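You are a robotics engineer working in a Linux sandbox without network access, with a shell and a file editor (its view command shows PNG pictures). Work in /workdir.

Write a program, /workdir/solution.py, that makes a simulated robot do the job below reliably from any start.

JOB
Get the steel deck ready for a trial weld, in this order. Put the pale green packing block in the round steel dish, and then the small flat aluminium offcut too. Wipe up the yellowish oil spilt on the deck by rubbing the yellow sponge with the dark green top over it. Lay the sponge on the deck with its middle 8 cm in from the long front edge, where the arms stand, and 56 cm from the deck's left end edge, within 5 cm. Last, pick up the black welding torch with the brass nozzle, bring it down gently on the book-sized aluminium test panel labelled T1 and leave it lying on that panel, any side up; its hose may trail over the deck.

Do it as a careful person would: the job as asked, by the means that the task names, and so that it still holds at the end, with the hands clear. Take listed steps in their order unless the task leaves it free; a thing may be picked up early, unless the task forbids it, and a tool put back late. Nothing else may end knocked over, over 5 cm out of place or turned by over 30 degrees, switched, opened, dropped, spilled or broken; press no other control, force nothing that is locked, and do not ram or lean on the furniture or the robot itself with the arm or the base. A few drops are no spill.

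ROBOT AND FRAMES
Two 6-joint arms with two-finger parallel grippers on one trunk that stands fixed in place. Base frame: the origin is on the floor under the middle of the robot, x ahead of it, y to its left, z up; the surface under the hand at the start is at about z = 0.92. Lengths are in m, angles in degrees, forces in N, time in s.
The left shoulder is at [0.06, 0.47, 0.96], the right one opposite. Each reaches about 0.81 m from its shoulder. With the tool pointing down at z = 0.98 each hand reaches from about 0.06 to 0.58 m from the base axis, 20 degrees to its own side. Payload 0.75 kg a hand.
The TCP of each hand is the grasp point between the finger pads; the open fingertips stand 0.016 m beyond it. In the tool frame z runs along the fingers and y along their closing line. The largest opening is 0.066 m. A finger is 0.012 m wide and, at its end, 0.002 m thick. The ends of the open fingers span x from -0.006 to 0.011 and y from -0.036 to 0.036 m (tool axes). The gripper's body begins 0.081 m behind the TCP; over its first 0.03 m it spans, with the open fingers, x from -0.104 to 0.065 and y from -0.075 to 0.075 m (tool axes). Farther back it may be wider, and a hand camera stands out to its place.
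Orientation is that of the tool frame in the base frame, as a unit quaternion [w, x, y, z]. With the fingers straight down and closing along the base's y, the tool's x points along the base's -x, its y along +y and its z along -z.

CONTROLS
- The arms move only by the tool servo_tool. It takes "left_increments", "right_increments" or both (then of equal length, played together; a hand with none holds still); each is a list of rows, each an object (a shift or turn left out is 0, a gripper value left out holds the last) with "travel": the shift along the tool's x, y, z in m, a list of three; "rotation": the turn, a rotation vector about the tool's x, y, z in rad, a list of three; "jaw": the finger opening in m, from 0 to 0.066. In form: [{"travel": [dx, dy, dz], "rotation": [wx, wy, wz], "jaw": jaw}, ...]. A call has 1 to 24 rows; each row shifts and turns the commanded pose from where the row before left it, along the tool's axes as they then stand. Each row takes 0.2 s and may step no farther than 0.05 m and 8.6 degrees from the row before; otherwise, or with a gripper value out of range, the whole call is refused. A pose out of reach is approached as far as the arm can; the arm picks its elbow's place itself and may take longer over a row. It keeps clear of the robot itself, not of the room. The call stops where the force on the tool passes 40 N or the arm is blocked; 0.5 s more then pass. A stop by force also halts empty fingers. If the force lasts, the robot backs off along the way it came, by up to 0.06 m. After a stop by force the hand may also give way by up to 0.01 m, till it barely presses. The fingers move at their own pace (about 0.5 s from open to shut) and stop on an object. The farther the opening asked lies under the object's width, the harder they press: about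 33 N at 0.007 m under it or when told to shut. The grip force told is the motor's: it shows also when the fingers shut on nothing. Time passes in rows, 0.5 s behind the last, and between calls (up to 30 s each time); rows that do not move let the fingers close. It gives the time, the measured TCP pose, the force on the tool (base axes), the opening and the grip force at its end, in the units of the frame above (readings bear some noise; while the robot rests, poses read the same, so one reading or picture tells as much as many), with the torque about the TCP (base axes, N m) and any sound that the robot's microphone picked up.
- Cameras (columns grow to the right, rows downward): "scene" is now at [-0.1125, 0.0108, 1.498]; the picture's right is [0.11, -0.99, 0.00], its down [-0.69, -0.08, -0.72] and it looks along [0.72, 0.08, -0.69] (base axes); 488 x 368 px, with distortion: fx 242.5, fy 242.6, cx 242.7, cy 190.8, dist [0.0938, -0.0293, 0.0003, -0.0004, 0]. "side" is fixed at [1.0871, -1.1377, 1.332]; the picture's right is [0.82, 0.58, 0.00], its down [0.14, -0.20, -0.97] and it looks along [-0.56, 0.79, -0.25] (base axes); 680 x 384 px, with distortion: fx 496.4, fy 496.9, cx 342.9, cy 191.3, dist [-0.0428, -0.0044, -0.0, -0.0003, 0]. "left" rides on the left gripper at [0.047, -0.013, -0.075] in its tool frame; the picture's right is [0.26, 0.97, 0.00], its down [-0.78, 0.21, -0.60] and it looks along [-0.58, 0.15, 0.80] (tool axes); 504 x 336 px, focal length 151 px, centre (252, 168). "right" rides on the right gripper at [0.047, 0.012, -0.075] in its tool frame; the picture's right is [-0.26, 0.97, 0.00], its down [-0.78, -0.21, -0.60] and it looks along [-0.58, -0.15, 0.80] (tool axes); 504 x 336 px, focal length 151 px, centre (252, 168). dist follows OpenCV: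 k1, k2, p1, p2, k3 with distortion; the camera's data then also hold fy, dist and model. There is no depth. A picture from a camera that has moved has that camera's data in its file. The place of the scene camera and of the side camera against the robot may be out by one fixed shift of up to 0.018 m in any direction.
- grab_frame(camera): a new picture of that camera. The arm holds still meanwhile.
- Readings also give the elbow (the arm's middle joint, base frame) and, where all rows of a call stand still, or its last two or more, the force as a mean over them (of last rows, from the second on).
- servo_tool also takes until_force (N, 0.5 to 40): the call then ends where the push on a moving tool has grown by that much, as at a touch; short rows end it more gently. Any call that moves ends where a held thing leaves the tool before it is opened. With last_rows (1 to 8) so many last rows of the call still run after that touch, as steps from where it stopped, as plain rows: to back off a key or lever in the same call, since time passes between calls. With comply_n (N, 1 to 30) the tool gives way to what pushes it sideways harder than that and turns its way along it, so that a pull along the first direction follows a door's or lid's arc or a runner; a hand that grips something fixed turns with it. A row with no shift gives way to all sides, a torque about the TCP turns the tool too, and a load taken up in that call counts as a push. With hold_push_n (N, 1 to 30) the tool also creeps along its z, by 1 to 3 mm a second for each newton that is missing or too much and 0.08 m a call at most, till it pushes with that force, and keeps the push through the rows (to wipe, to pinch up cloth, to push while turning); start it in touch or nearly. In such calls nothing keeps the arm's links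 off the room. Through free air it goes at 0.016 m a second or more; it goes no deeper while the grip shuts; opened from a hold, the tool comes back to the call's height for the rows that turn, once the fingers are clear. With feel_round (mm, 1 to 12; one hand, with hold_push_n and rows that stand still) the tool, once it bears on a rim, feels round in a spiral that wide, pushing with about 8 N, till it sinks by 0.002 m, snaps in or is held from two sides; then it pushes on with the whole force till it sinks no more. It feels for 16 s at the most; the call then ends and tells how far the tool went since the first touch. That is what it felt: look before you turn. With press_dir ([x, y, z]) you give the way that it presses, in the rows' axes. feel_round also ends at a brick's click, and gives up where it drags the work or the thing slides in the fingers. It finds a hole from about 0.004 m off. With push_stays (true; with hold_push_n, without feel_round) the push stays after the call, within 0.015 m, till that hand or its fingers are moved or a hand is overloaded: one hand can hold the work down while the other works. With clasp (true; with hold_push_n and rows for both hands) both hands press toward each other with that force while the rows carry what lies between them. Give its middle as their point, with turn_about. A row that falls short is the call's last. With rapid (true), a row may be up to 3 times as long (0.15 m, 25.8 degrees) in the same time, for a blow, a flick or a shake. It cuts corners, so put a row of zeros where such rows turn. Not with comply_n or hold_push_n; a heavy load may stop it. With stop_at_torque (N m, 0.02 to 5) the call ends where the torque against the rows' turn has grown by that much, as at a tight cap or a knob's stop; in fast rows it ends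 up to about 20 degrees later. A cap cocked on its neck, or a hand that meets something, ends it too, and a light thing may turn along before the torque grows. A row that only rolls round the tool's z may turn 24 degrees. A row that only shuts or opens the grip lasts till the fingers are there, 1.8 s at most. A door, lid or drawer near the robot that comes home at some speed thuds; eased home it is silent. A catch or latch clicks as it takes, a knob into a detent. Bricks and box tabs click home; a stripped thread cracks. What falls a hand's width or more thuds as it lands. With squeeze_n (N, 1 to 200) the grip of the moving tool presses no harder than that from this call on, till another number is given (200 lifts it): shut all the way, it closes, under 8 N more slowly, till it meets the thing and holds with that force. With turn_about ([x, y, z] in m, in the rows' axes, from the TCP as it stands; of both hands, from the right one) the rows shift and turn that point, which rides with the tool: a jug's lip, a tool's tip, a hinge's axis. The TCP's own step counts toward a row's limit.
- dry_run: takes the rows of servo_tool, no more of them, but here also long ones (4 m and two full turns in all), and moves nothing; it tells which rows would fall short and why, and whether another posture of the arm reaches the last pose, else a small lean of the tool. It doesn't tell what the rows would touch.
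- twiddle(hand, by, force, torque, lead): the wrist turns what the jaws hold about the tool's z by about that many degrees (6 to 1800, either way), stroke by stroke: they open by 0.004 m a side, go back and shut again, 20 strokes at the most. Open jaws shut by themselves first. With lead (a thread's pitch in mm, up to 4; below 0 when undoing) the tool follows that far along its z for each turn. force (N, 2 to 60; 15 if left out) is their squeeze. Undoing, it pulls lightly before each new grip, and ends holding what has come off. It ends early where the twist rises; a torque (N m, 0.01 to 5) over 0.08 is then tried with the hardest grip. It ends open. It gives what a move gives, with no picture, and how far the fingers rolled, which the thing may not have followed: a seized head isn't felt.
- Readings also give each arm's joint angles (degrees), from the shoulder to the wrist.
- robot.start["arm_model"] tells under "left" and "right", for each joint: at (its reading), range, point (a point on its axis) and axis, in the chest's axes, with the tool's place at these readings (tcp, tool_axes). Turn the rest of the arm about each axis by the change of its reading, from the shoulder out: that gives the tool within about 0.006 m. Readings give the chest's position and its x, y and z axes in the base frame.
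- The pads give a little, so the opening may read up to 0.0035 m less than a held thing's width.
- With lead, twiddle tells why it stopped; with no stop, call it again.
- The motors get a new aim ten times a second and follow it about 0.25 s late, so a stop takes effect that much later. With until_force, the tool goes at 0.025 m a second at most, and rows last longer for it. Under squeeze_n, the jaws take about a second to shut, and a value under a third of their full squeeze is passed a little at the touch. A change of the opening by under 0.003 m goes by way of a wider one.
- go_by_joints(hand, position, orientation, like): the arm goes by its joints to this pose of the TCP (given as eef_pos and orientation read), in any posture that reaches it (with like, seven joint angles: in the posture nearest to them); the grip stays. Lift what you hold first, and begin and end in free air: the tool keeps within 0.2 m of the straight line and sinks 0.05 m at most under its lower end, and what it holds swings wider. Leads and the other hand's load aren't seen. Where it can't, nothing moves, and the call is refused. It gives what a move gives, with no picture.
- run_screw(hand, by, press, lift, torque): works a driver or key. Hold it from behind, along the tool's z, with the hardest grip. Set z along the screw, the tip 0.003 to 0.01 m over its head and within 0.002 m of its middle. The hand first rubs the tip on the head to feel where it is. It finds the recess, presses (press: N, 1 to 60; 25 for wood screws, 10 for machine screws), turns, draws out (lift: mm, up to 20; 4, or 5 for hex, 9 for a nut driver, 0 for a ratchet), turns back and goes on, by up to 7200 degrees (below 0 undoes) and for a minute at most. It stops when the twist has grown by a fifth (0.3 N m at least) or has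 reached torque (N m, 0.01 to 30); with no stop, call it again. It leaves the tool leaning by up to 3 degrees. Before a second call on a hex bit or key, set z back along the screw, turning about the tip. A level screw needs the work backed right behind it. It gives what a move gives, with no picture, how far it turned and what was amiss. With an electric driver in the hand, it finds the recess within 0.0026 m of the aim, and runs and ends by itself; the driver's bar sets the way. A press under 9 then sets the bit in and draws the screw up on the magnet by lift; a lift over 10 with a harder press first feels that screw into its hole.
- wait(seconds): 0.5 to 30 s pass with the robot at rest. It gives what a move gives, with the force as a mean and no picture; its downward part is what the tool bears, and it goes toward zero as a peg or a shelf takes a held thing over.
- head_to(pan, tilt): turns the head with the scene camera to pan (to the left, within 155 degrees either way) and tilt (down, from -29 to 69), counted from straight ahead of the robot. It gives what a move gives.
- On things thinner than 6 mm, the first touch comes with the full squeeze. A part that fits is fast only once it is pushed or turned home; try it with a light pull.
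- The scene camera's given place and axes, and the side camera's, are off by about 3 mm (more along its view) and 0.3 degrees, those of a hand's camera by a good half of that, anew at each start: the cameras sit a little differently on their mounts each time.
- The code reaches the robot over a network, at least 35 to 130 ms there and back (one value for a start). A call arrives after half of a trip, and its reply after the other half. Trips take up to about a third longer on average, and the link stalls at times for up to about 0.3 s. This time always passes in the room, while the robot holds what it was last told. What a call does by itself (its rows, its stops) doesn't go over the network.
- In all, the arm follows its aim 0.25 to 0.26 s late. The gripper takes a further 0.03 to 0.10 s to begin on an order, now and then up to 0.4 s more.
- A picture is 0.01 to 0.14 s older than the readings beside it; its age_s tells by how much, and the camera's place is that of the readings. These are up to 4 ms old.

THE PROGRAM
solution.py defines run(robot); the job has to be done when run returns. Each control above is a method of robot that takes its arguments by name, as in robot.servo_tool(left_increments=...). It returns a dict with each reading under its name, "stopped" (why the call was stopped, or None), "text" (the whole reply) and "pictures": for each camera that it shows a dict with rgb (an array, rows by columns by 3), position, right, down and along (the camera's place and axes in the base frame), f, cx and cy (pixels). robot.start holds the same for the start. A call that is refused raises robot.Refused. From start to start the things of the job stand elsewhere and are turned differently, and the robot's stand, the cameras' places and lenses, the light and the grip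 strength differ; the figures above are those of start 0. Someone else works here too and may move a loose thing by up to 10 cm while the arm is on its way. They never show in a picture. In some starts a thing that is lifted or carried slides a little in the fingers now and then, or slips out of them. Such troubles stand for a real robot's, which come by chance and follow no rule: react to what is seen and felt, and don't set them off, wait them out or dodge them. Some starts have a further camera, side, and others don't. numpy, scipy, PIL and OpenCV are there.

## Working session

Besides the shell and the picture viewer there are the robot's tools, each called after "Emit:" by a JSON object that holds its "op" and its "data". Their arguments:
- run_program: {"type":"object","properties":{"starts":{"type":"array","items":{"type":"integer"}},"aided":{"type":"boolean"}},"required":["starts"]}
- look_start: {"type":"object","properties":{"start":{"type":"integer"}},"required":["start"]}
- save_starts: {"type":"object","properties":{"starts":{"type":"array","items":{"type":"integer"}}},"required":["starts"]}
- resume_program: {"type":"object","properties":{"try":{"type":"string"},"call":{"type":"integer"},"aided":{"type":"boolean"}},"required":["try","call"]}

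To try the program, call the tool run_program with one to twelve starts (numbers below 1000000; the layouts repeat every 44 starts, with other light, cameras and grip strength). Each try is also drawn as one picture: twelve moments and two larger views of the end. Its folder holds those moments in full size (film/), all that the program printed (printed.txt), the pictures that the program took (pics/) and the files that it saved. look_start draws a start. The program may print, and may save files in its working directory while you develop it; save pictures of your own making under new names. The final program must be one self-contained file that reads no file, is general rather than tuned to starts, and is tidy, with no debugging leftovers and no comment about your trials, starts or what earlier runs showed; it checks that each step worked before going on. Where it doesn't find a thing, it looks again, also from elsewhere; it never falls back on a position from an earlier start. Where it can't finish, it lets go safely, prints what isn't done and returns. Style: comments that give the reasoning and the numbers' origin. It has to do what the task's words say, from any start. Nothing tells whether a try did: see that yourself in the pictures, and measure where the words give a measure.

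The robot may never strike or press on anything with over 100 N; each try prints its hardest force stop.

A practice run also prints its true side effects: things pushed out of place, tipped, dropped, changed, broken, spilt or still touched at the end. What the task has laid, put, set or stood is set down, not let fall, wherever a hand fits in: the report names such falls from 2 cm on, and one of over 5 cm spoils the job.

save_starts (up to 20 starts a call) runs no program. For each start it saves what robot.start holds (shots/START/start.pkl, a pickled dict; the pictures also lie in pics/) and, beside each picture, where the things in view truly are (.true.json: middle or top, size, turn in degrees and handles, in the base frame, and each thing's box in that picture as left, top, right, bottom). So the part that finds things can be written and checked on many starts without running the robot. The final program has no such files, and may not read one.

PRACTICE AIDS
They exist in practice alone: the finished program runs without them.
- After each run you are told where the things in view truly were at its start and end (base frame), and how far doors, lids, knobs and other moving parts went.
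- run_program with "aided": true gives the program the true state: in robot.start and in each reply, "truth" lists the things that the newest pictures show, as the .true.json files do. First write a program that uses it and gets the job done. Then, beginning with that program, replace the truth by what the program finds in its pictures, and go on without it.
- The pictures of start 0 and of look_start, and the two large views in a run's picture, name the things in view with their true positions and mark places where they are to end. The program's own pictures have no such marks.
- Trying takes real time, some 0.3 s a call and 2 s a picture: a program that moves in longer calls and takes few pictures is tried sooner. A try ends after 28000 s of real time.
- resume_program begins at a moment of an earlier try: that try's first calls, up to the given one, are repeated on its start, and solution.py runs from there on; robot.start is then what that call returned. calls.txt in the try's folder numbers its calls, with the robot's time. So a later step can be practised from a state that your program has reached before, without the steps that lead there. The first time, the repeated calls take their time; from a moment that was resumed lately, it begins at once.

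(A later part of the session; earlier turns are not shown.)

```bash
cd /workdir; cat dev/t66.txt; ls -d runs/034*; cut -c1-260 runs/034*/out.txt
```

```text
2053 50 head D0.00:0.19(3.921,1.587,-102) D0.35:0.13(3.783,1.539,124) D0.50:0.11(3.741,1.518,92) D0.70:0.12(3.743,1.499,-90) D1.57:0.11(3.526,1.426,21) F0.00:0.19(3.820,1.547,78) F0.50:0.12(3.656,1.483,91) 0.4s
2053 54 hand D0.00:0.66(0.300,0.004,12) D0.35:0.62(0.280,-0.004,13) D0.50:0.60(0.275,-0.014,10) D0.70:0.38(0.260,-0.023,6) D1.57:0.93(0.273,-0.019,88) F0.00:0.51(0.305,0.007,-169) F0.50:0.45(0.278,-0.019,7) 0.5s
2053 61 hand D0.00:0.57(0.282,0.011,-2) D0.35:0.18(0.304,0.011,177) D0.50:-0.43(0.255,0.009,-0) D0.70:-2.59(0.262,0.018,78) D1.57:0.88(0.273,-0.008,89) F0.00:0.22(0.283,0.011,-2) F0.50:-0.72(0.259,0.008,-1) 0.6s
2053 65 hand D0.00:0.46(0.275,-0.033,-0) D0.35:0.03(0.263,-0.030,-2) D0.50:0.41(0.291,-0.033,-178) D0.70:0.30(0.296,-0.031,-177) D1.57:0.89(0.272,-0.010,89) F0.00:0.30(0.275,-0.033,-0) F0.50:-0.19(0.264,-0.027,-31) 0.5s
2053 80 hand D0.00:0.80(0.264,-0.042,68) D0.35:0.80(0.258,-0.045,69) D0.50:0.79(0.258,-0.042,69) D0.70:0.77(0.252,-0.032,74) D1.57:0.88(0.266,-0.013,88) F0.00:0.72(0.268,-0.047,68) F0.50:0.66(0.262,-0.051,68) 0.4s
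2053 84 hand D0.00:0.56(0.258,-0.030,63) D0.35:0.73(0.258,-0.029,65) D0.50:0.66(0.253,-0.037,65) D0.70:-2.76(0.267,0.025,91) D1.57:0.95(0.270,-0.013,88) F0.00:0.65(0.256,-0.031,62) F0.50:0.58(0.266,-0.015,-122) 0.5s
2053 87 hand D0.00:0.00(0.272,-0.025,63) D0.35:0.62(0.266,-0.024,65) D0.50:0.71(0.264,-0.026,67) D0.70:0.08(0.268,-0.014,73) D1.57:0.96(0.270,-0.014,90) F0.00:0.35(0.267,-0.022,64) F0.50:0.72(0.264,-0.027,66) 0.5s
2053 127 hand D0.00:0.75(0.284,-0.015,24) D0.35:0.71(0.285,-0.009,-156) D0.50:0.65(0.286,-0.007,-157) D0.70:0.60(0.282,-0.008,-157) D1.57:0.94(0.274,-0.021,88) F0.00:0.73(0.285,-0.012,24) F0.50:0.53(0.273,-0.021,19) 0.5s
2053 149 head D0.00:0.94(0.288,0.020,73) D0.35:0.91(0.280,0.020,-93) D0.50:0.89(0.277,0.019,-86) D0.70:0.85(0.272,0.019,-75) D1.57:0.51(0.255,0.019,176) F0.00:0.90(0.278,0.019,73) F0.50:0.88(0.267,0.019,-86) 0.2s
2053 153 hand D0.00:0.83(0.274,0.022,73) D0.35:0.86(0.280,0.037,-107) D0.50:0.62(0.283,0.045,-106) D0.70:0.58(0.274,0.022,76) D1.57:0.53(0.282,0.054,-14) F0.00:0.85(0.273,0.022,73) F0.50:0.44(0.282,0.045,-107) 0.5s
2031 39 head D0.00:0.90(0.357,-0.174,111) D0.35:0.93(0.347,-0.169,98) D0.50:0.93(0.343,-0.169,91) D0.70:0.89(0.339,-0.167,82) D1.57:0.58(0.331,-0.168,-17) F0.00:0.91(0.345,-0.170,111) F0.50:0.90(0.332,-0.164,91) 0.3s
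2031 43 hand D0.00:0.40(0.347,-0.152,94) D0.35:0.95(0.347,-0.176,95) D0.50:0.83(0.348,-0.186,95) D0.70:0.39(0.348,-0.200,95) D1.57:0.60(0.352,-0.206,-4) F0.00:0.45(0.346,-0.152,95) F0.50:0.59(0.347,-0.186,95) 0.4s
2031 109 hand D0.00:0.50(0.330,-0.152,96) D0.35:0.96(0.332,-0.175,96) D0.50:0.83(0.333,-0.185,96) D0.70:0.39(0.335,-0.199,96) D1.57:0.56(0.334,-0.199,1) F0.00:0.51(0.330,-0.151,96) F0.50:0.61(0.333,-0.185,96) 0.4s
2031 150 hand D0.00:0.65(0.335,-0.158,97) D0.35:0.97(0.331,-0.174,96) D0.50:0.90(0.329,-0.183,96) D0.70:0.59(0.329,-0.194,97) D1.57:0.37(0.311,-0.185,11) F0.00:0.63(0.334,-0.157,97) F0.50:0.72(0.328,-0.182,97) 0.4s
2031 166 head D0.00:0.94(0.330,-0.163,98) D0.35:0.91(0.321,-0.160,82) D0.50:0.90(0.317,-0.158,74) D0.70:0.86(0.312,-0.156,62) D1.57:0.46(0.291,-0.151,173) F0.00:0.93(0.319,-0.159,98) F0.50:0.87(0.306,-0.154,74) 0.2s
2031 169 hand D0.00:0.95(0.332,-0.167,95) D0.35:0.62(0.338,-0.187,93) D0.50:0.31(0.340,-0.195,92) D0.70:-0.28(0.340,-0.205,91) D1.57:0.75(0.323,-0.188,-174) F0.00:0.79(0.335,-0.167,95) F0.50:0.06(0.341,-0.195,92) 0.4s
2042 61 head D0.00:0.83(0.326,0.003,104) D0.35:0.88(0.316,0.003,86) D0.50:0.88(0.313,0.004,79) D0.70:0.78(0.307,0.002,75) D1.57:0.55(0.291,0.002,-177) F0.00:0.84(0.315,0.003,104) F0.50:0.88(0.302,0.004,78) 0.3s
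2042 65 hand D0.00:-2.50(0.318,0.002,123) D0.35:-0.18(0.274,0.022,-180) D0.50:-0.20(0.274,0.025,-176) D0.70:-1.33(0.311,0.042,37) D1.57:-0.34(0.290,0.039,67) F0.00:-2.06(0.317,0.004,121) F0.50:-0.33(0.308,0.022,-58) 0.6s
2042 95 hand D0.00:-1.19(0.313,0.030,76) D0.35:0.59(0.309,0.011,76) D0.50:0.78(0.307,0.002,77) D0.70:0.60(0.304,-0.010,77) D1.57:-0.55(0.313,-0.040,-43) F0.00:-0.58(0.313,0.030,76) F0.50:0.93(0.307,0.002,77) 0.5s
2042 149 hand D0.00:-1.83(0.313,0.036,47) D0.35:-0.95(0.313,0.035,40) D0.50:-0.77(0.312,0.035,38) D0.70:-0.66(0.309,0.034,38) D1.57:-1.00(0.304,0.047,-78) F0.00:-2.25(0.298,0.021,68) F0.50:-0.15(0.312,0.035,37) 0.7s
2042 191 hand D0.00:-2.00(0.312,0.038,53) D0.35:-0.98(0.310,0.036,49) D0.50:-0.83(0.309,0.036,48) D0.70:-1.51(0.318,0.045,-22) D1.57:-1.01(0.306,0.049,-72) F0.00:-1.10(0.312,0.039,52) F0.50:-0.23(0.309,0.036,48) 0.6s
2042 227 head D0.00:0.83(0.324,0.007,102) D0.35:0.88(0.314,0.007,86) D0.50:0.87(0.311,0.007,78) D0.70:0.78(0.306,0.006,72) D1.57:0.55(0.297,0.005,4) F0.00:0.84(0.313,0.007,102) F0.50:0.88(0.300,0.007,77) 0.3s
runs/034_start2065
> lay_torch
> survey panel torch nozzle
  #1 431.1 l1  [0.2701, 0.4698, 1.1472] d[0, 0, -3] t[0.1, 0.6] F[-4, 0, -8] e98 j-0,108 w=0.066 g=0.2 
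  #2 431.9 l0 {'position': [0.27, 0.47, 1.15]} [0.2701, 0.4698, 1.1474] d[0, 0, -3] t[0.1, 0.5] F[-3, 0, -5] e98 j-0,108 w=0.066 g=0.0 
  #3 432.7 r1  [0.2713, -0.4704, 1.1484] d[1, 0, -2] t[0.1, 0.3] F[2, 2, -8] e97 j0,108 w=0.0656 g=0.1 
  #4 433.6 r0 {'position': [0.27, -0.47, 1.15]} [0.2712, -0.4704, 1.1488] d[1, 0, -1] t[0.1, 0.3] F[4, 1, 8] e97 j0,108 w=0.0656 g=0.1 
  #6 PIC 0 scene survey:panel
  #8 PIC 1 scene survey:panel
      find_block 0.48 P(0.336,0.263,0.920,136 w40)
      find_block 0.48 P(0.341,0.265,0.942,-30 w40)
      oil []
   known panelP(0.369,-0.216,0.920,60 w150) dishP(0.307,0.244,0.920,0) blockP(0.329,0.269,0.934,-43 w40) spongeP(0.302,0.039,0.920,-63 w60) torchP(0.423,-0.216,0.942,-36 w36) nozzleP(0.247,-0.146,0.920,10 w22) corner P(0.220,0.609,0.920,-0) bias [0. 0. 0.] oil
   truth packing block[0.317, 0.263, 0.942]136.0 steel parts dish[0.301, 0.241, 0.941]-120.0 aluminium offcut[0.293, 0.227, 0.937]137.0 sponge[0.294, 0.04, 0.936] steel deck[0.57, -0.15, 0.92]-90.0 welding torch[0.35, -0.205, 0.951]-75.0 aluminium test panel[0
> take torch
  #9 441.6 r8  [0.439, -0.2313, 1.0451] d[-1, -3, -5] t[-0.4, 0.7] F[-14, -10, -8] e68 j0,94 w=0.0656 g=0.1 
  #10 442.4 r1  [0.4409, -0.2298, 1.0307] d[1, -1, -2] t[-0.2, 0.5] F[5, 2, 6] e70 j0,92 w=0.0656 g=0.1 
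> sight right torch
  #11 PIC 2 right sight:torch
      find_torch 0.77 P(0.410,-0.213,0.920,-33 w36)
      find_torch 0.69 P(0.409,-0.207,0.942,-39 w36)
< sight P(0.410,-0.213,0.920,-33 w36)
> grasp right G(torch right p0 r0 o21) P(0.410,-0.213,0.920,-33 w36)
  #12 444.3 r4  [0.4284, -0.225, 0.9744] d[1, 0, -12] t[-0.8, 1.3] F[10, 7, 4] e81 j0,82 w=0.0656 g=0.1 
  #13 445.1 r1  [0.4283, -0.2247, 0.9729] d[1, 0, -14] t[-0.7, 1.2] F[5, 2, -2] e81 j0,81 w=0.0656 g=0.1 
  #14 445.9 r1  [0.4274, -0.2256, 0.973] d[0, -1, -17] t[-1.0, 1.6] F[6, 3, -2] e81 j0,82 w=0.0656 g=0.1 
  #15 446.7 r1  [0.4266, -0.226, 0.9749] d[-1, -2, -18] t[-1.1, 1.8] F[-3, -2, -7] e81 j0,82 w=0.0656 g=0.1 
> sight right torch
  #16 PIC 3 right sight:torch
      find_torch 0.64 P(0.419,-0.219,0.920,-42 w36)
      find_torch 0.79 P(0.411,-0.208,0.942,-36 w36)
< sight P(0.411,-0.208,0.942,-36 w36)
  #17 447.7 r1  [0.4264, -0.2231, 0.9754] d[-1, -2, -11] t[-1.0, 1.4] F[-3, -3, -2] e81 j0,82 w=0.0656 g=0.0 
  #18 448.5 r1  [0.4279, -0.2216, 0.9813] d[-1, -3, -9] t[-0.7, 1.2] F[-11, -7, -5] e80 j0,83 w=0.0656 g=0.0 
  #19 449.3 r1  [0.4286, -0.2202, 0.9757] d[0, -1, -3] t[-0.4, 0.6] F[4, 1, 6] e81 j0,81 w=0.0656 g=0.0 
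  #20 450.1 r1  [0.4285, -0.2198, 0.9694] d[0, -1, -2] t[-0.3, 0.5] F[2, 2, 6] e82 j0,80 w=0.0656 g=0.1 
  #21 450.9 r1  [0.4285, -0.2198, 0.9648] d[0, -1, -2] t[-0.3, 0.5] F[3, 0, 7] e83 j0,79 w=0.0656 g=0.0 
  #22 451.8 r1  [0.4287, -0.2197, 0.961] d[0, -1, -2] t[-0.3, 0.5] F[3, 1, 6] e83 j0,78 w=0.0656 g=0.1 
  #23 452.6 r1  [0.4291, -0.2193, 0.9589] d[1, 0, 0] t[-0.1, 0.3] F[6, 4, 13] e83 j0,78 w=0.0649 g=0.0 
  #24 453.4 r1  [0.4288, -0.2195, 0.959] d[0, -1, -4] t[-0.2, 0.4] F[-4, -3, 2] e83 j0,78 w=0.0655 g=0.0 
  #25 454.4 r1 {'squeeze_n': 200} [0.4287, -0.2196, 0.959] d[0, -1, -4] t[-0.4, 0.4] F[-2, -4, 3] e83 j0,78 w=0.0333 g=26.0 
  #26 455.2 r1  [0.4287, -0.2196, 0.9589] d[0, -1, -4] t[-0.4, 0.4] F[-3, -3, 2] e83 j0,78 w=0.0333 g=25.9 
< take (G(torch right p0 r0 o21),inf)
> carry G(torch right p-5 r0 o21) P(0.400,-0.153,0.942,53) 0.04
  #27 456.9 r5  [0.4268, -0.2208, 0.9878] d[-2, -2, -19] t[-1.6, 2.1] F[-8, -6, -12] e78 j-0,86 w=0.0332 g=25.8 
      T  torch[0.351, -0.205, 0.969]-76.0  panel[0.36, -0.207, 0.931]60.0 nozzle[0.237, -0.14, 0.935]-77.0
  #28 458.0 r2  [0.4273, -0.2199, 1.0016] d[-1, -1, -20] t[-1.7, 2.1] F[-6, -6, -12] e75 j-0,88 w=0.0332 g=26.0 
      T  torch[0.352, -0.204, 0.979]-76.0  panel[0.36, -0.207, 0.931]60.0 nozzle[0.24, -0.141, 0.937]-77.0
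  #29 461.1 r12  [0.4031, -0.1486, 0.9996] d[0, -4, -11] t[-0.9, 1.7] F[-18, -18, -13] e62 j-0,97 w=0.0332 g=25.8 
      T  torch[0.383, -0.222, 0.978]9.0  panel[0.414, -0.224, 0.931]81.0 nozzle[0.309, -0.329, 0.939]8.0
> carry G(torch right p-5 r0 o21) P(0.419,-0.210,0.942,19 w36) 0.04
  #30 463.0 r5  [0.4394, -0.2023, 0.9828] d[1, 1, -28] t[-2.1, 3.0] F[22, 15, -1] e65 j1,96 w=0.0332 g=25.7 
      T  torch[0.382, -0.255, 0.967]-23.0  panel[0.414, -0.224, 0.931]81.0 nozzle[0.26, -0.308, 0.936]-24.0
  #31 464.1 r2  [0.4389, -0.2028, 0.9916] d[0, 0, -31] t[-2.3, 3.1] F[-1, 1, -14] e63 j1,97 w=0.0332 g=26.0 
      T  torch[0.381, -0.254, 0.973]-23.0  panel[0.414, -0.224, 0.931]81.0 nozzle[0.261, -0.307, 0.937]-24.0
> set_down G(torch right p2 r0 o21) P(0.419,-0.210,0.942,19 w36)
  #32 465.9 r5  [0.4391, -0.2035, 0.9598] d[0, -1, -17] t[-1.0, 2.1] F[18, 12, 4] e78 j-0,80 w=0.0332 g=25.9 
      T  torch[0.38, -0.256, 0.954]-24.0  panel[0.414, -0.224, 0.931]81.0 nozzle[0.255, -0.309, 0.944]-24.0
  #33 466.8 r1  [0.4371, -0.2051, 0.9607] d[-2, -3, -23] t[-1.6, 2.6] F[-5, -4, -12] e78 j-0,81 w=0.033 g=26.3 
      T  torch[0.378, -0.257, 0.954]-24.0  panel[0.414, -0.224, 0.931]81.0 nozzle[0.254, -0.311, 0.942]-24.0
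  #34 467.7 r1  [0.4388, -0.2039, 0.9692] d[-1, -3, -21] t[-1.3, 2.5] F[-7, -6, -12] e76 j-0,82 w=0.033 g=26.1 
      T  torch[0.38, -0.256, 0.962]-24.0  panel[0.414, -0.224, 0.931]81.0 nozzle[0.255, -0.31, 0.948]-24.0
  #35 468.6 r1  [0.4394, -0.2027, 0.9693] d[-1, -2, -17] t[-1.3, 2.3] F[3, 2, -4] e76 j-0,82 w=0.033 g=25.8 
      T  torch[0.38, -0.255, 0.962]-24.0  panel[0.414, -0.224, 0.931]81.0 nozzle[0.256, -0.309, 0.947]-24.0
  #36 469.5 r1  [0.4398, -0.2015, 0.9678] d[0, -1, -14] t[-1.0, 2.0] F[8, 5, -1] e77 j-0,81 w=0.033 g=26.3 
      T  torch[0.381, -0.254, 0.959]-24.0  panel[0.414, -0.224, 0.931]81.0 nozzle[0.257, -0.307, 0.943]-24.0
  #37 470.4 r1  [0.4396, -0.2014, 0.9649] d[-1, -1, -13] t[-1.0, 1.8] F[7, 5, 0] e77 j-0,80 w=0.033 g=26.5 
      T  torch[0.381, -0.254, 0.956]-24.0  panel[0.414, -0.224, 0.931]81.0 nozzle[0.257, -0.307, 0.94]-24.0
  #38 471.4 r1  [0.4397, -0.2013, 0.9627] d[0, -1, -11] t[-0.9, 1.7] F[10, 7, 4] e78 j-0,80 w=0.033 g=26.2 
      T  torch[0.381, -0.254, 0.954]-24.0  panel[0.414, -0.224, 0.931]81.0 nozzle[0.257, -0.307, 0.938]-24.0
  #39 472.5 r1  [0.4402, -0.2011, 0.9598] d[0, 0, -10] t[-0.7, 1.3] F[9, 7, 5] e78 j-0,79 w=0.033 g=25.7 
      T  torch[0.381, -0.253, 0.954]-24.0  panel[0.414, -0.224, 0.931]81.0 nozzle[0.257, -0.307, 0.943]-24.0
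  #40 473.4 r1  [0.4405, -0.2008, 0.9593] d[0, 0, -7] t[-0.5, 1.1] F[12, 9, 10] e78 j-0,79 w=0.033 g=25.6 
      T  torch[0.381, -0.253, 0.955]-24.0  panel[0.414, -0.224, 0.931]81.0 nozzle[0.257, -0.308, 0.946]-24.0
  #41 474.3 r1  [0.4406, -0.2008, 0.9592] d[0, 0, -3] t[-0.2, 0.8] F[10, 7, 14] e79 j-0,78 w=0.033 g=26.1 
      T  torch[0.381, -0.253, 0.955]-24.0  panel[0.414, -0.224, 0.931]81.0 nozzle[0.257, -0.308, 0.946]-24.0
  #42 475.2 r1  [0.4406, -0.2008, 0.9592] d[0, 0, 1] t[-0.0, 0.4] F[10, 7, 16] e79 j-0,77 w=0.033 g=25.9 
      T  torch[0.381, -0.253, 0.955]-24.0  panel[0.414, -0.224, 0.931]81.0 nozzle[0.257, -0.308, 0.946]-24.0
  #43 476.1 r1  [0.4406, -0.2008, 0.9592] d[0, 0, -3] t[-0.0, 0.4] F[0, 0, 8] e79 j-0,77 w=0.033 g=26.2 
      T  torch[0.381, -0.253, 0.955]-24.0  panel[0.414, -0.224, 0.931]81.0 nozzle[0.257, -0.308, 0.946]-24.0
  #44 477.2 r1 {'squeeze_n': 200} [0.4414, -0.2022, 0.9595] d[1, -1, -2] t[-0.1, 0.2] F[3, 1, 8] e79 j-1,77 w=0.0399 g=2.6 
  #45 478.2 r1 {'squeeze_n': 200} [0.442, -0.2033, 0.9595] d[2, -3, -2] t[-0.3, 0.2] F[4, 1, 8] e79 j-1,77 w=0.0439 g=0.1 
  #46 479.9 r5  [0.4392, -0.2023, 0.9884] d[-1, -2, -17] t[-1.1, 1.7] F[-9, -6, -9] e74 j-0,85 w=0.0449 g=2.2 
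  #47 480.8 r2  [0.4403, -0.2025, 0.9926] d[0, -2, -28] t[-1.3, 1.4] F[7, 5, 8] e73 j-1,85 w=0.0439 g=0.5 stopped in row 2 (right hand): the held thing left the tool; the commanded pose is now the measured one
  #49 483.6 r3  [0.4399, -0.2022, 1.0033] d[0, -1, -17] t[-1.1, 1.6] F[1, 0, -8] e71 j-1,87 w=0.0439 g=0.0 
  #50 484.8 r3  [0.4405, -0.2017, 1.0362] d[1, -1, -14] t[-0.9, 1.2] F[-2, -2, -8] e65 j-1,93 w=0.0439 g=0.0 
< lay_torch False
> lay_torch
> survey panel torch nozzle
  #51 487.2 r9  [0.273, -0.4706, 1.1449] d[3, -1, -5] t[0.7, 0.0] F[10, 0, 8] e98 j1,107 w=0.066 g=0.1 
  #52 488.0 r0 {'position': [0.27, -0.47, 1.15]} [0.2693, -0.4705, 1.1457] d[-1, -1, -4] t[0.3, 0.6] F[-6, -1, -10] e98 j0,108 w=0.066 g=0.0 
  #54 PIC 4 scene survey:panel
      find_block 0.48 P(0.323,0.265,0.920,137 w40)
      find_block 0.49 P(0.328,0.268,0.942,150 w40)
      oil []
   known panelP(0.411,-0.228,0.920,81 w150) dishP(0.295,0.247,0.920,0) blockP(0.316,0.271,0.934,-44 w40) spongeP(0.290,0.042,0.920,117 w60) torchP(0.418,-0.215,0.942,-27 w36) nozzleP(0.232,-0.174,0.920,18 w22) corner P(0.208,0.612,0.920,-0) bias [-0.013  0.003
   truth packing block[0.317, 0.263, 0.942]136.0 steel parts dish[0.301, 0.241, 0.941]-120.0 aluminium offcut[0.293, 0.227, 0.937]137.0 sponge[0.294, 0.04, 0.936] steel deck[0.57, -0.15, 0.92]-90.0 welding torch[0.358, -0.215, 0.951]-67.0 aluminium test panel[
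> take torch
  #55 494.5 r8  [0.4363, -0.228, 1.0436] d[-1, -3, -6] t[-0.4, 0.9] F[-11, -7, -4] e68 j0,94 w=0.066 g=0.1 
  #56 495.3 r1  [0.4374, -0.226, 1.0296] d[0, -1, -3] t[-0.1, 0.5] F[3, 2, 6] e71 j0,91 w=0.066 g=0.0 
> sight right torch
  #57 PIC 5 right sight:torch
      find_torch 0.83 P(0.423,-0.213,0.920,-24 w36)
      find_torch 0.79 P(0.417,-0.209,0.942,-27 w36)
< sight P(0.423,-0.213,0.920,-24 w36)
> grasp right G(torch right p0 r0 o21) P(0.423,-0.213,0.920,-24 w36)
  #58 496.9 r4  [0.4417, -0.2222, 0.9849] d[0, -1, -1] t[-0.2, 0.2] F[3, 1, 4] e77 j0,83 w=0.066 g=0.1 
> sight right torch
  #59 PIC 6 right sight:torch
      find_torch 0.78 P(0.426,-0.217,0.920,-27 w36)
      find_torch 0.80 P(0.418,-0.210,0.942,-27 w36)
< sight P(0.418,-0.210,0.942,-27 w36)
  #60 498.0 r1  [0.4368, -0.2206, 0.9765] d[0, -1, -10] t[-0.6, 0.9] F[9, 5, 4] e79 j0,82 w=0.066 g=0.1 
  #61 498.8 r1  [0.4348, -0.221, 0.9765] d[-1, -2, -13] t[-0.7, 1.4] F[-6, -4, -5] e79 j0,83 w=0.066 g=0.1 
  #62 499.6 r1  [0.4358, -0.2202, 0.982] d[-2, -2, -12] t[-0.8, 1.1] F[-10, -6, -6] e78 j0,84 w=0.066 g=0.1 
  #63 500.4 r1  [0.4368, -0.2194, 0.9765] d[-1, -2, -5] t[-0.4, 0.7] F[6, 3, 5] e79 j0,82 w=0.066 g=0.0 
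  #64 501.2 r1  [0.4379, -0.2186, 0.9722] d[1, -1, -1] t[-0.1, 0.2] F[2, 0, 5] e79 j0,81 w=0.066 g=0.0 
  #65 502.0 r1  [0.4371, -0.2191, 0.9674] d[0, -1, -2] t[-0.1, 0.2] F[2, 1, 5] e80 j0,80 w=0.066 g=0.0 
  #66 502.8 r1  [0.4377, -0.2189, 0.9634] d[0, -1, -2] t[-0.1, 0.2] F[3, 0, 6] e81 j0,79 w=0.066 g=0.1 
  #67 503.6 r1  [0.4374, -0.2187, 0.9601] d[0, -1, -1] t[-0.1, 0.2] F[1, 1, 6] e81 j0,79 w=0.066 g=0.0 
  #68 504.4 r1  [0.4378, -0.2184, 0.9587] d[0, -1, 2] t[0.0, 0.1] F[7, 3, 14] e81 j0,78 w=0.0649 g=0.1 
  #69 505.2 r1  [0.4377, -0.2185, 0.9587] d[0, -1, -2] t[0.0, 0.1] F[0, -1, 6] e81 j0,78 w=0.0653 g=0.1 
  #70 506.8 r1 {'squeeze_n': 200} [0.4373, -0.2181, 0.9585] d[0, 0, -2] t[0.1, 0.2] F[5, 2, 10] e81 j0,78 w=0.0335 g=26.3 
  #71 507.6 r1  [0.4373, -0.2181, 0.9585] d[0, 0, -2] t[0.1, 0.2] F[5, 3, 9] e81 j0,78 w=0.0335 g=25.6 
< take (G(torch right p0 r0 o21),inf)
> carry G(torch right p-5 r0 o21) P(0.380,-0.337,0.942,-107) 0.04
  #72 509.2 r5  [0.4353, -0.2201, 0.9859] d[-2, -2, -19] t[-1.4, 1.9] F[-8, -8, -12] e76 j0,86 w=0.0333 g=25.2 
      T  torch[0.359, -0.214, 0.966]-68.0  panel[0.414, -0.223, 0.931]81.0 nozzle[0.236, -0.163, 0.937]-68.0
  #73 510.4 r2  [0.436, -0.2195, 1.002] d[-1, -2, -20] t[-1.3, 2.0] F[-8, -6, -12] e73 j0,89 w=0.0333 g=25.7 
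      T  torch[0.36, -0.213, 0.982]-68.0  panel[0.414, -0.223, 0.931]81.0 nozzle[0.237, -0.162, 0.952]-68.0
  #74 513.2 r11  [0.374, -0.3545, 0.9961] d[0, 2, -14] t[-0.6, 2.5] F[15, 5, -1] e107 j4,77 w=0.0333 g=25.2 
      T  torch[0.362, -0.278, 0.98]-143.0  panel[0.416, -0.224, 0.931]81.0 nozzle[0.381, -0.145, 0.959]-143.0
> carry G(torch right p-5 r0 o21) P(0.437,-0.318,0.942,-72 w36) 0.04
  #75 515.0 r5  [0.4396, -0.3383, 1.0] d[-4, 0, -11] t[-0.6, 1.4] F[-15, -4, -12] e89 j5,83 w=0.0333 g=25.6 
      T  torch[0.388, -0.28, 0.985]-111.0  panel[0.416, -0.224, 0.931]81.0 nozzle[0.334, -0.157, 0.965]-112.0
> set_down G(torch right p2 r0 o21) P(0.437,-0.318,0.942,-72 w36)
  #76 516.5 r4  [0.442, -0.3383, 0.9728] d[-1, 0, -4] t[0.3, 0.9] F[2, 0, 3] e93 j-1,77 w=0.0333 g=25.2 
      T  torch[0.39, -0.278, 0.959]-111.0  panel[0.416, -0.224, 0.931]81.0 nozzle[0.335, -0.155, 0.948]-111.0
  #77 517.5 r1  [0.4415, -0.3383, 0.9683] d[-2, 0, -4] t[0.1, 0.9] F[1, 0, 3] e94 j-2,76 w=0.0333 g=25.5 
      T  torch[0.39, -0.278, 0.957]-111.0  panel[0.416, -0.224, 0.931]81.0 nozzle[0.335, -0.154, 0.948]-112.0
  #78 518.4 r1  [0.4424, -0.3377, 0.965] d[-1, 1, -3] t[-0.2, 0.7] F[1, -1, 5] e94 j-2,76 w=0.0333 g=25.2 
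      T  torch[0.39, -0.277, 0.955]-111.0  panel[0.416, -0.224, 0.931]81.0 nozzle[0.335, -0.154, 0.948]-112.0
  #79 519.3 r1  [0.4428, -0.3377, 0.9604] d[0, 1, -3] t[-0.1, 0.6] F[2, 0, 3] e94 j-2,75 w=0.0333 g=24.7 
      T  torch[0.39, -0.277, 0.952]-111.0  panel[0.416, -0.224, 0.931]81.0 nozzle[0.335, -0.153, 0.948]-112.0
  #80 520.2 r1  [0.4427, -0.3379, 0.9579] d[0, 0, -2] t[-0.1, 0.6] F[5, 1, 12] e95 j-2,74 w=0.0332 g=24.9 
      T  torch[0.39, -0.277, 0.951]-111.0  panel[0.416, -0.224, 0.931]81.0 nozzle[0.335, -0.153, 0.948]-112.0
  #81 521.1 r1  [0.4426, -0.3379, 0.9579] d[-1, 0, -6] t[-0.1, 0.6] F[-2, -2, 1] e95 j-2,74 w=0.0332 g=25.2 
      T  torch[0.39, -0.277, 0.951]-111.0  panel[0.416, -0.224, 0.931]81.0 nozzle[0.335, -0.153, 0.948]-112.0
  #82 522.3 r1 {'squeeze_n': 200} [0.442, -0.3381, 0.9583] d[-1, 0, -6] t[-0.3, 0.8] F[-6, -3, 0] e95 j-2,75 w=0.0393 g=0.0 
  #83 523.3 r1 {'squeeze_n': 200} [0.4422, -0.3387, 0.9584] d[-1, 0, -5] t[-0.4, 0.7] F[0, 0, 3] e95 j-2,75 w=0.0444 g=0.0 
  #84 524.9 r5  [0.4412, -0.3389, 0.9878] d[-2, -1, -20] t[-1.0, 2.3] F[0, 0, -8] e89 j-2,82 w=0.0442 g=0.2 
  #85 525.9 r2  [0.4421, -0.3388, 1.0017] d[-1, 0, -20] t[-1.0, 2.3] F[0, 0, -8] e87 j-2,85 w=0.0442 g=0.1 
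  #86 526.9 r2  [0.4444, -0.3377, 1.0319] d[0, -1, -19] t[-0.9, 2.2] F[1, -1, -8] e81 j-2,90 w=0.0442 g=0.0 
< lay_torch False
> let_go
  #87 528.1 r1 {'squeeze_n': 200} [0.4444, -0.3377, 1.0329] d[0, -1, -18] t[-0.9, 2.2] F[4, 0, -7] e81 j-2,90 w=0.066 g=0.1 
  #88 529.7 r5  [0.445, -0.3367, 1.0816] d[1, 0, -13] t[-0.5, 1.5] F[-7, -3, -8] e72 j-2,99 w=0.066 g=0.1 
  #89 530.7 r1  [0.4453, -0.3365, 1.0841] d[1, 0, -10] t[-0.4, 1.3] F[-9, -5, -10] e71 j-2,99 w=0.0399 g=0.1 
  #90 531.7 r2  [0.4431, -0.3367, 1.1187] d[-1, -1, -6] t[-0.0, 0.5] F[-14, -6, -11] e64 j-2,105 w=0.066 g=0.0 
calls 90 pics 7 cpu 8.5335
```

```bash
cd /workdir; grep "^   truth" runs/034*/out.txt | cut -c180-600; grep -n "rings, middle, nozzle" -B2 -A4 src/p9_job.py | sed -n 1,40p; for r in runs/028* ; do echo $r $(grep -c "> take torch" $r/out.txt) $(grep -c "> take nozzle" $r/out.txt); done; for r in runs/029* runs/033*; do echo $r $(ls $r/pics/*.png | xargs -n1 basename | sed 's/.*_//;s/.png//' | cut -c1 | tail -14 | tr -d '\n'); done
```

```text
 -0.15, 0.92]-90.0 welding torch[0.35, -0.205, 0.951]-75.0 aluminium test panel[0.36, -0.207, 0.931]60.0 pliers[0.342, 0.449, 0.928]-90.0 torch trigger[0.373, -0.21, 0.954] gas nozzle[0.231, -0.138, 0.942]-76.0
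 -0.15, 0.92]-90.0 welding torch[0.358, -0.215, 0.951]-67.0 aluminium test panel[0.414, -0.223, 0.931]81.0 pliers[0.342, 0.449, 0.928]-90.0 torch trigger[0.382, -0.217, 0.954] gas nozzle[0.231, -0.168, 0.941]-67.0 nozzle reamer[0.814, -0.184, 0.929]-86.0 torch hose[0.701, -0.537, 0.941]
294-            drawback = abs(swing)
295-            for share in (1, 1 - spring_back):
296:                rings, middle, nozzle = self.torch_margins(spots, torch.yaw + share * swing)
297-                # The handle must bear. The light nozzle should too, but may stand out over the edge.
298-                drawback = (drawback + excess(0.015 - rings, 0.01) + excess(0.06 - middle, 0.025)
299-                            + np.clip(0.02 - nozzle, 0, 0.05) / 0.025)
300-            best = np.argsort(drawback)[:10]
--
305-        self.survey("panel", "torch", "nozzle")
306-        torch = self.known["torch"]
307:        rings, middle, nozzle = self.torch_margins(torch.point, torch.yaw)
308-        if "torch" in self.finished and rings > -0.01 and middle > 0.025 and (nozzle > -0.01 or self.tries["torch"] > 1):
309-            return True
310-        self.finished.discard("torch")
311-        ways = grips_for("torch", torch, self.things("torch", "nozzle"))
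runs/028_start133 1 1
runs/028_start139 1 1
runs/028_start143 1 1
runs/028_start154 1 1
runs/028_start158 1 1
runs/028_start160 1 1
runs/028_start161 1 1
runs/028_start164 1 1
runs/028_start165 1 2
runs/028_start166 1 1
runs/029_start1001 llsllsssrrsrrs
runs/029_start1002 rrsrrsrrsrrsrr
runs/029_start1003 llsllsssrrsrrs
runs/029_start1004 rrsllsssrrsrrs
runs/029_start1005 lsllssssrrsrrs
runs/029_start1006 llsllsssrrsrrs
runs/029_start1007 llsllsssrrsrrs
runs/029_start167 llsllsssrrsrrs
runs/029_start169 lssllsssrrsrrs
runs/029_start170 llsllsssrrsrrs
runs/029_start172 rrsllsssrrsrrs
runs/029_start173 llsssrrsrrsrrs
runs/033_start2026 rrsllsssrrsrrs
runs/033_start2031 llsllsssrrsrrs
runs/033_start2035 llsllsssrrsrrs
runs/033_start2038 rrsrrrsrrrsrrs
runs/033_start2042 lssrrsssrrsrrs
runs/033_start2045 llsllsssrrsrrs
runs/033_start2049 rrsllsssrrsrrs
runs/033_start2053 llsllsssrrsrrs
runs/033_start2058 llsllsssrrsrrs
runs/033_start2065 ssrrsrrsrrsrrs
```

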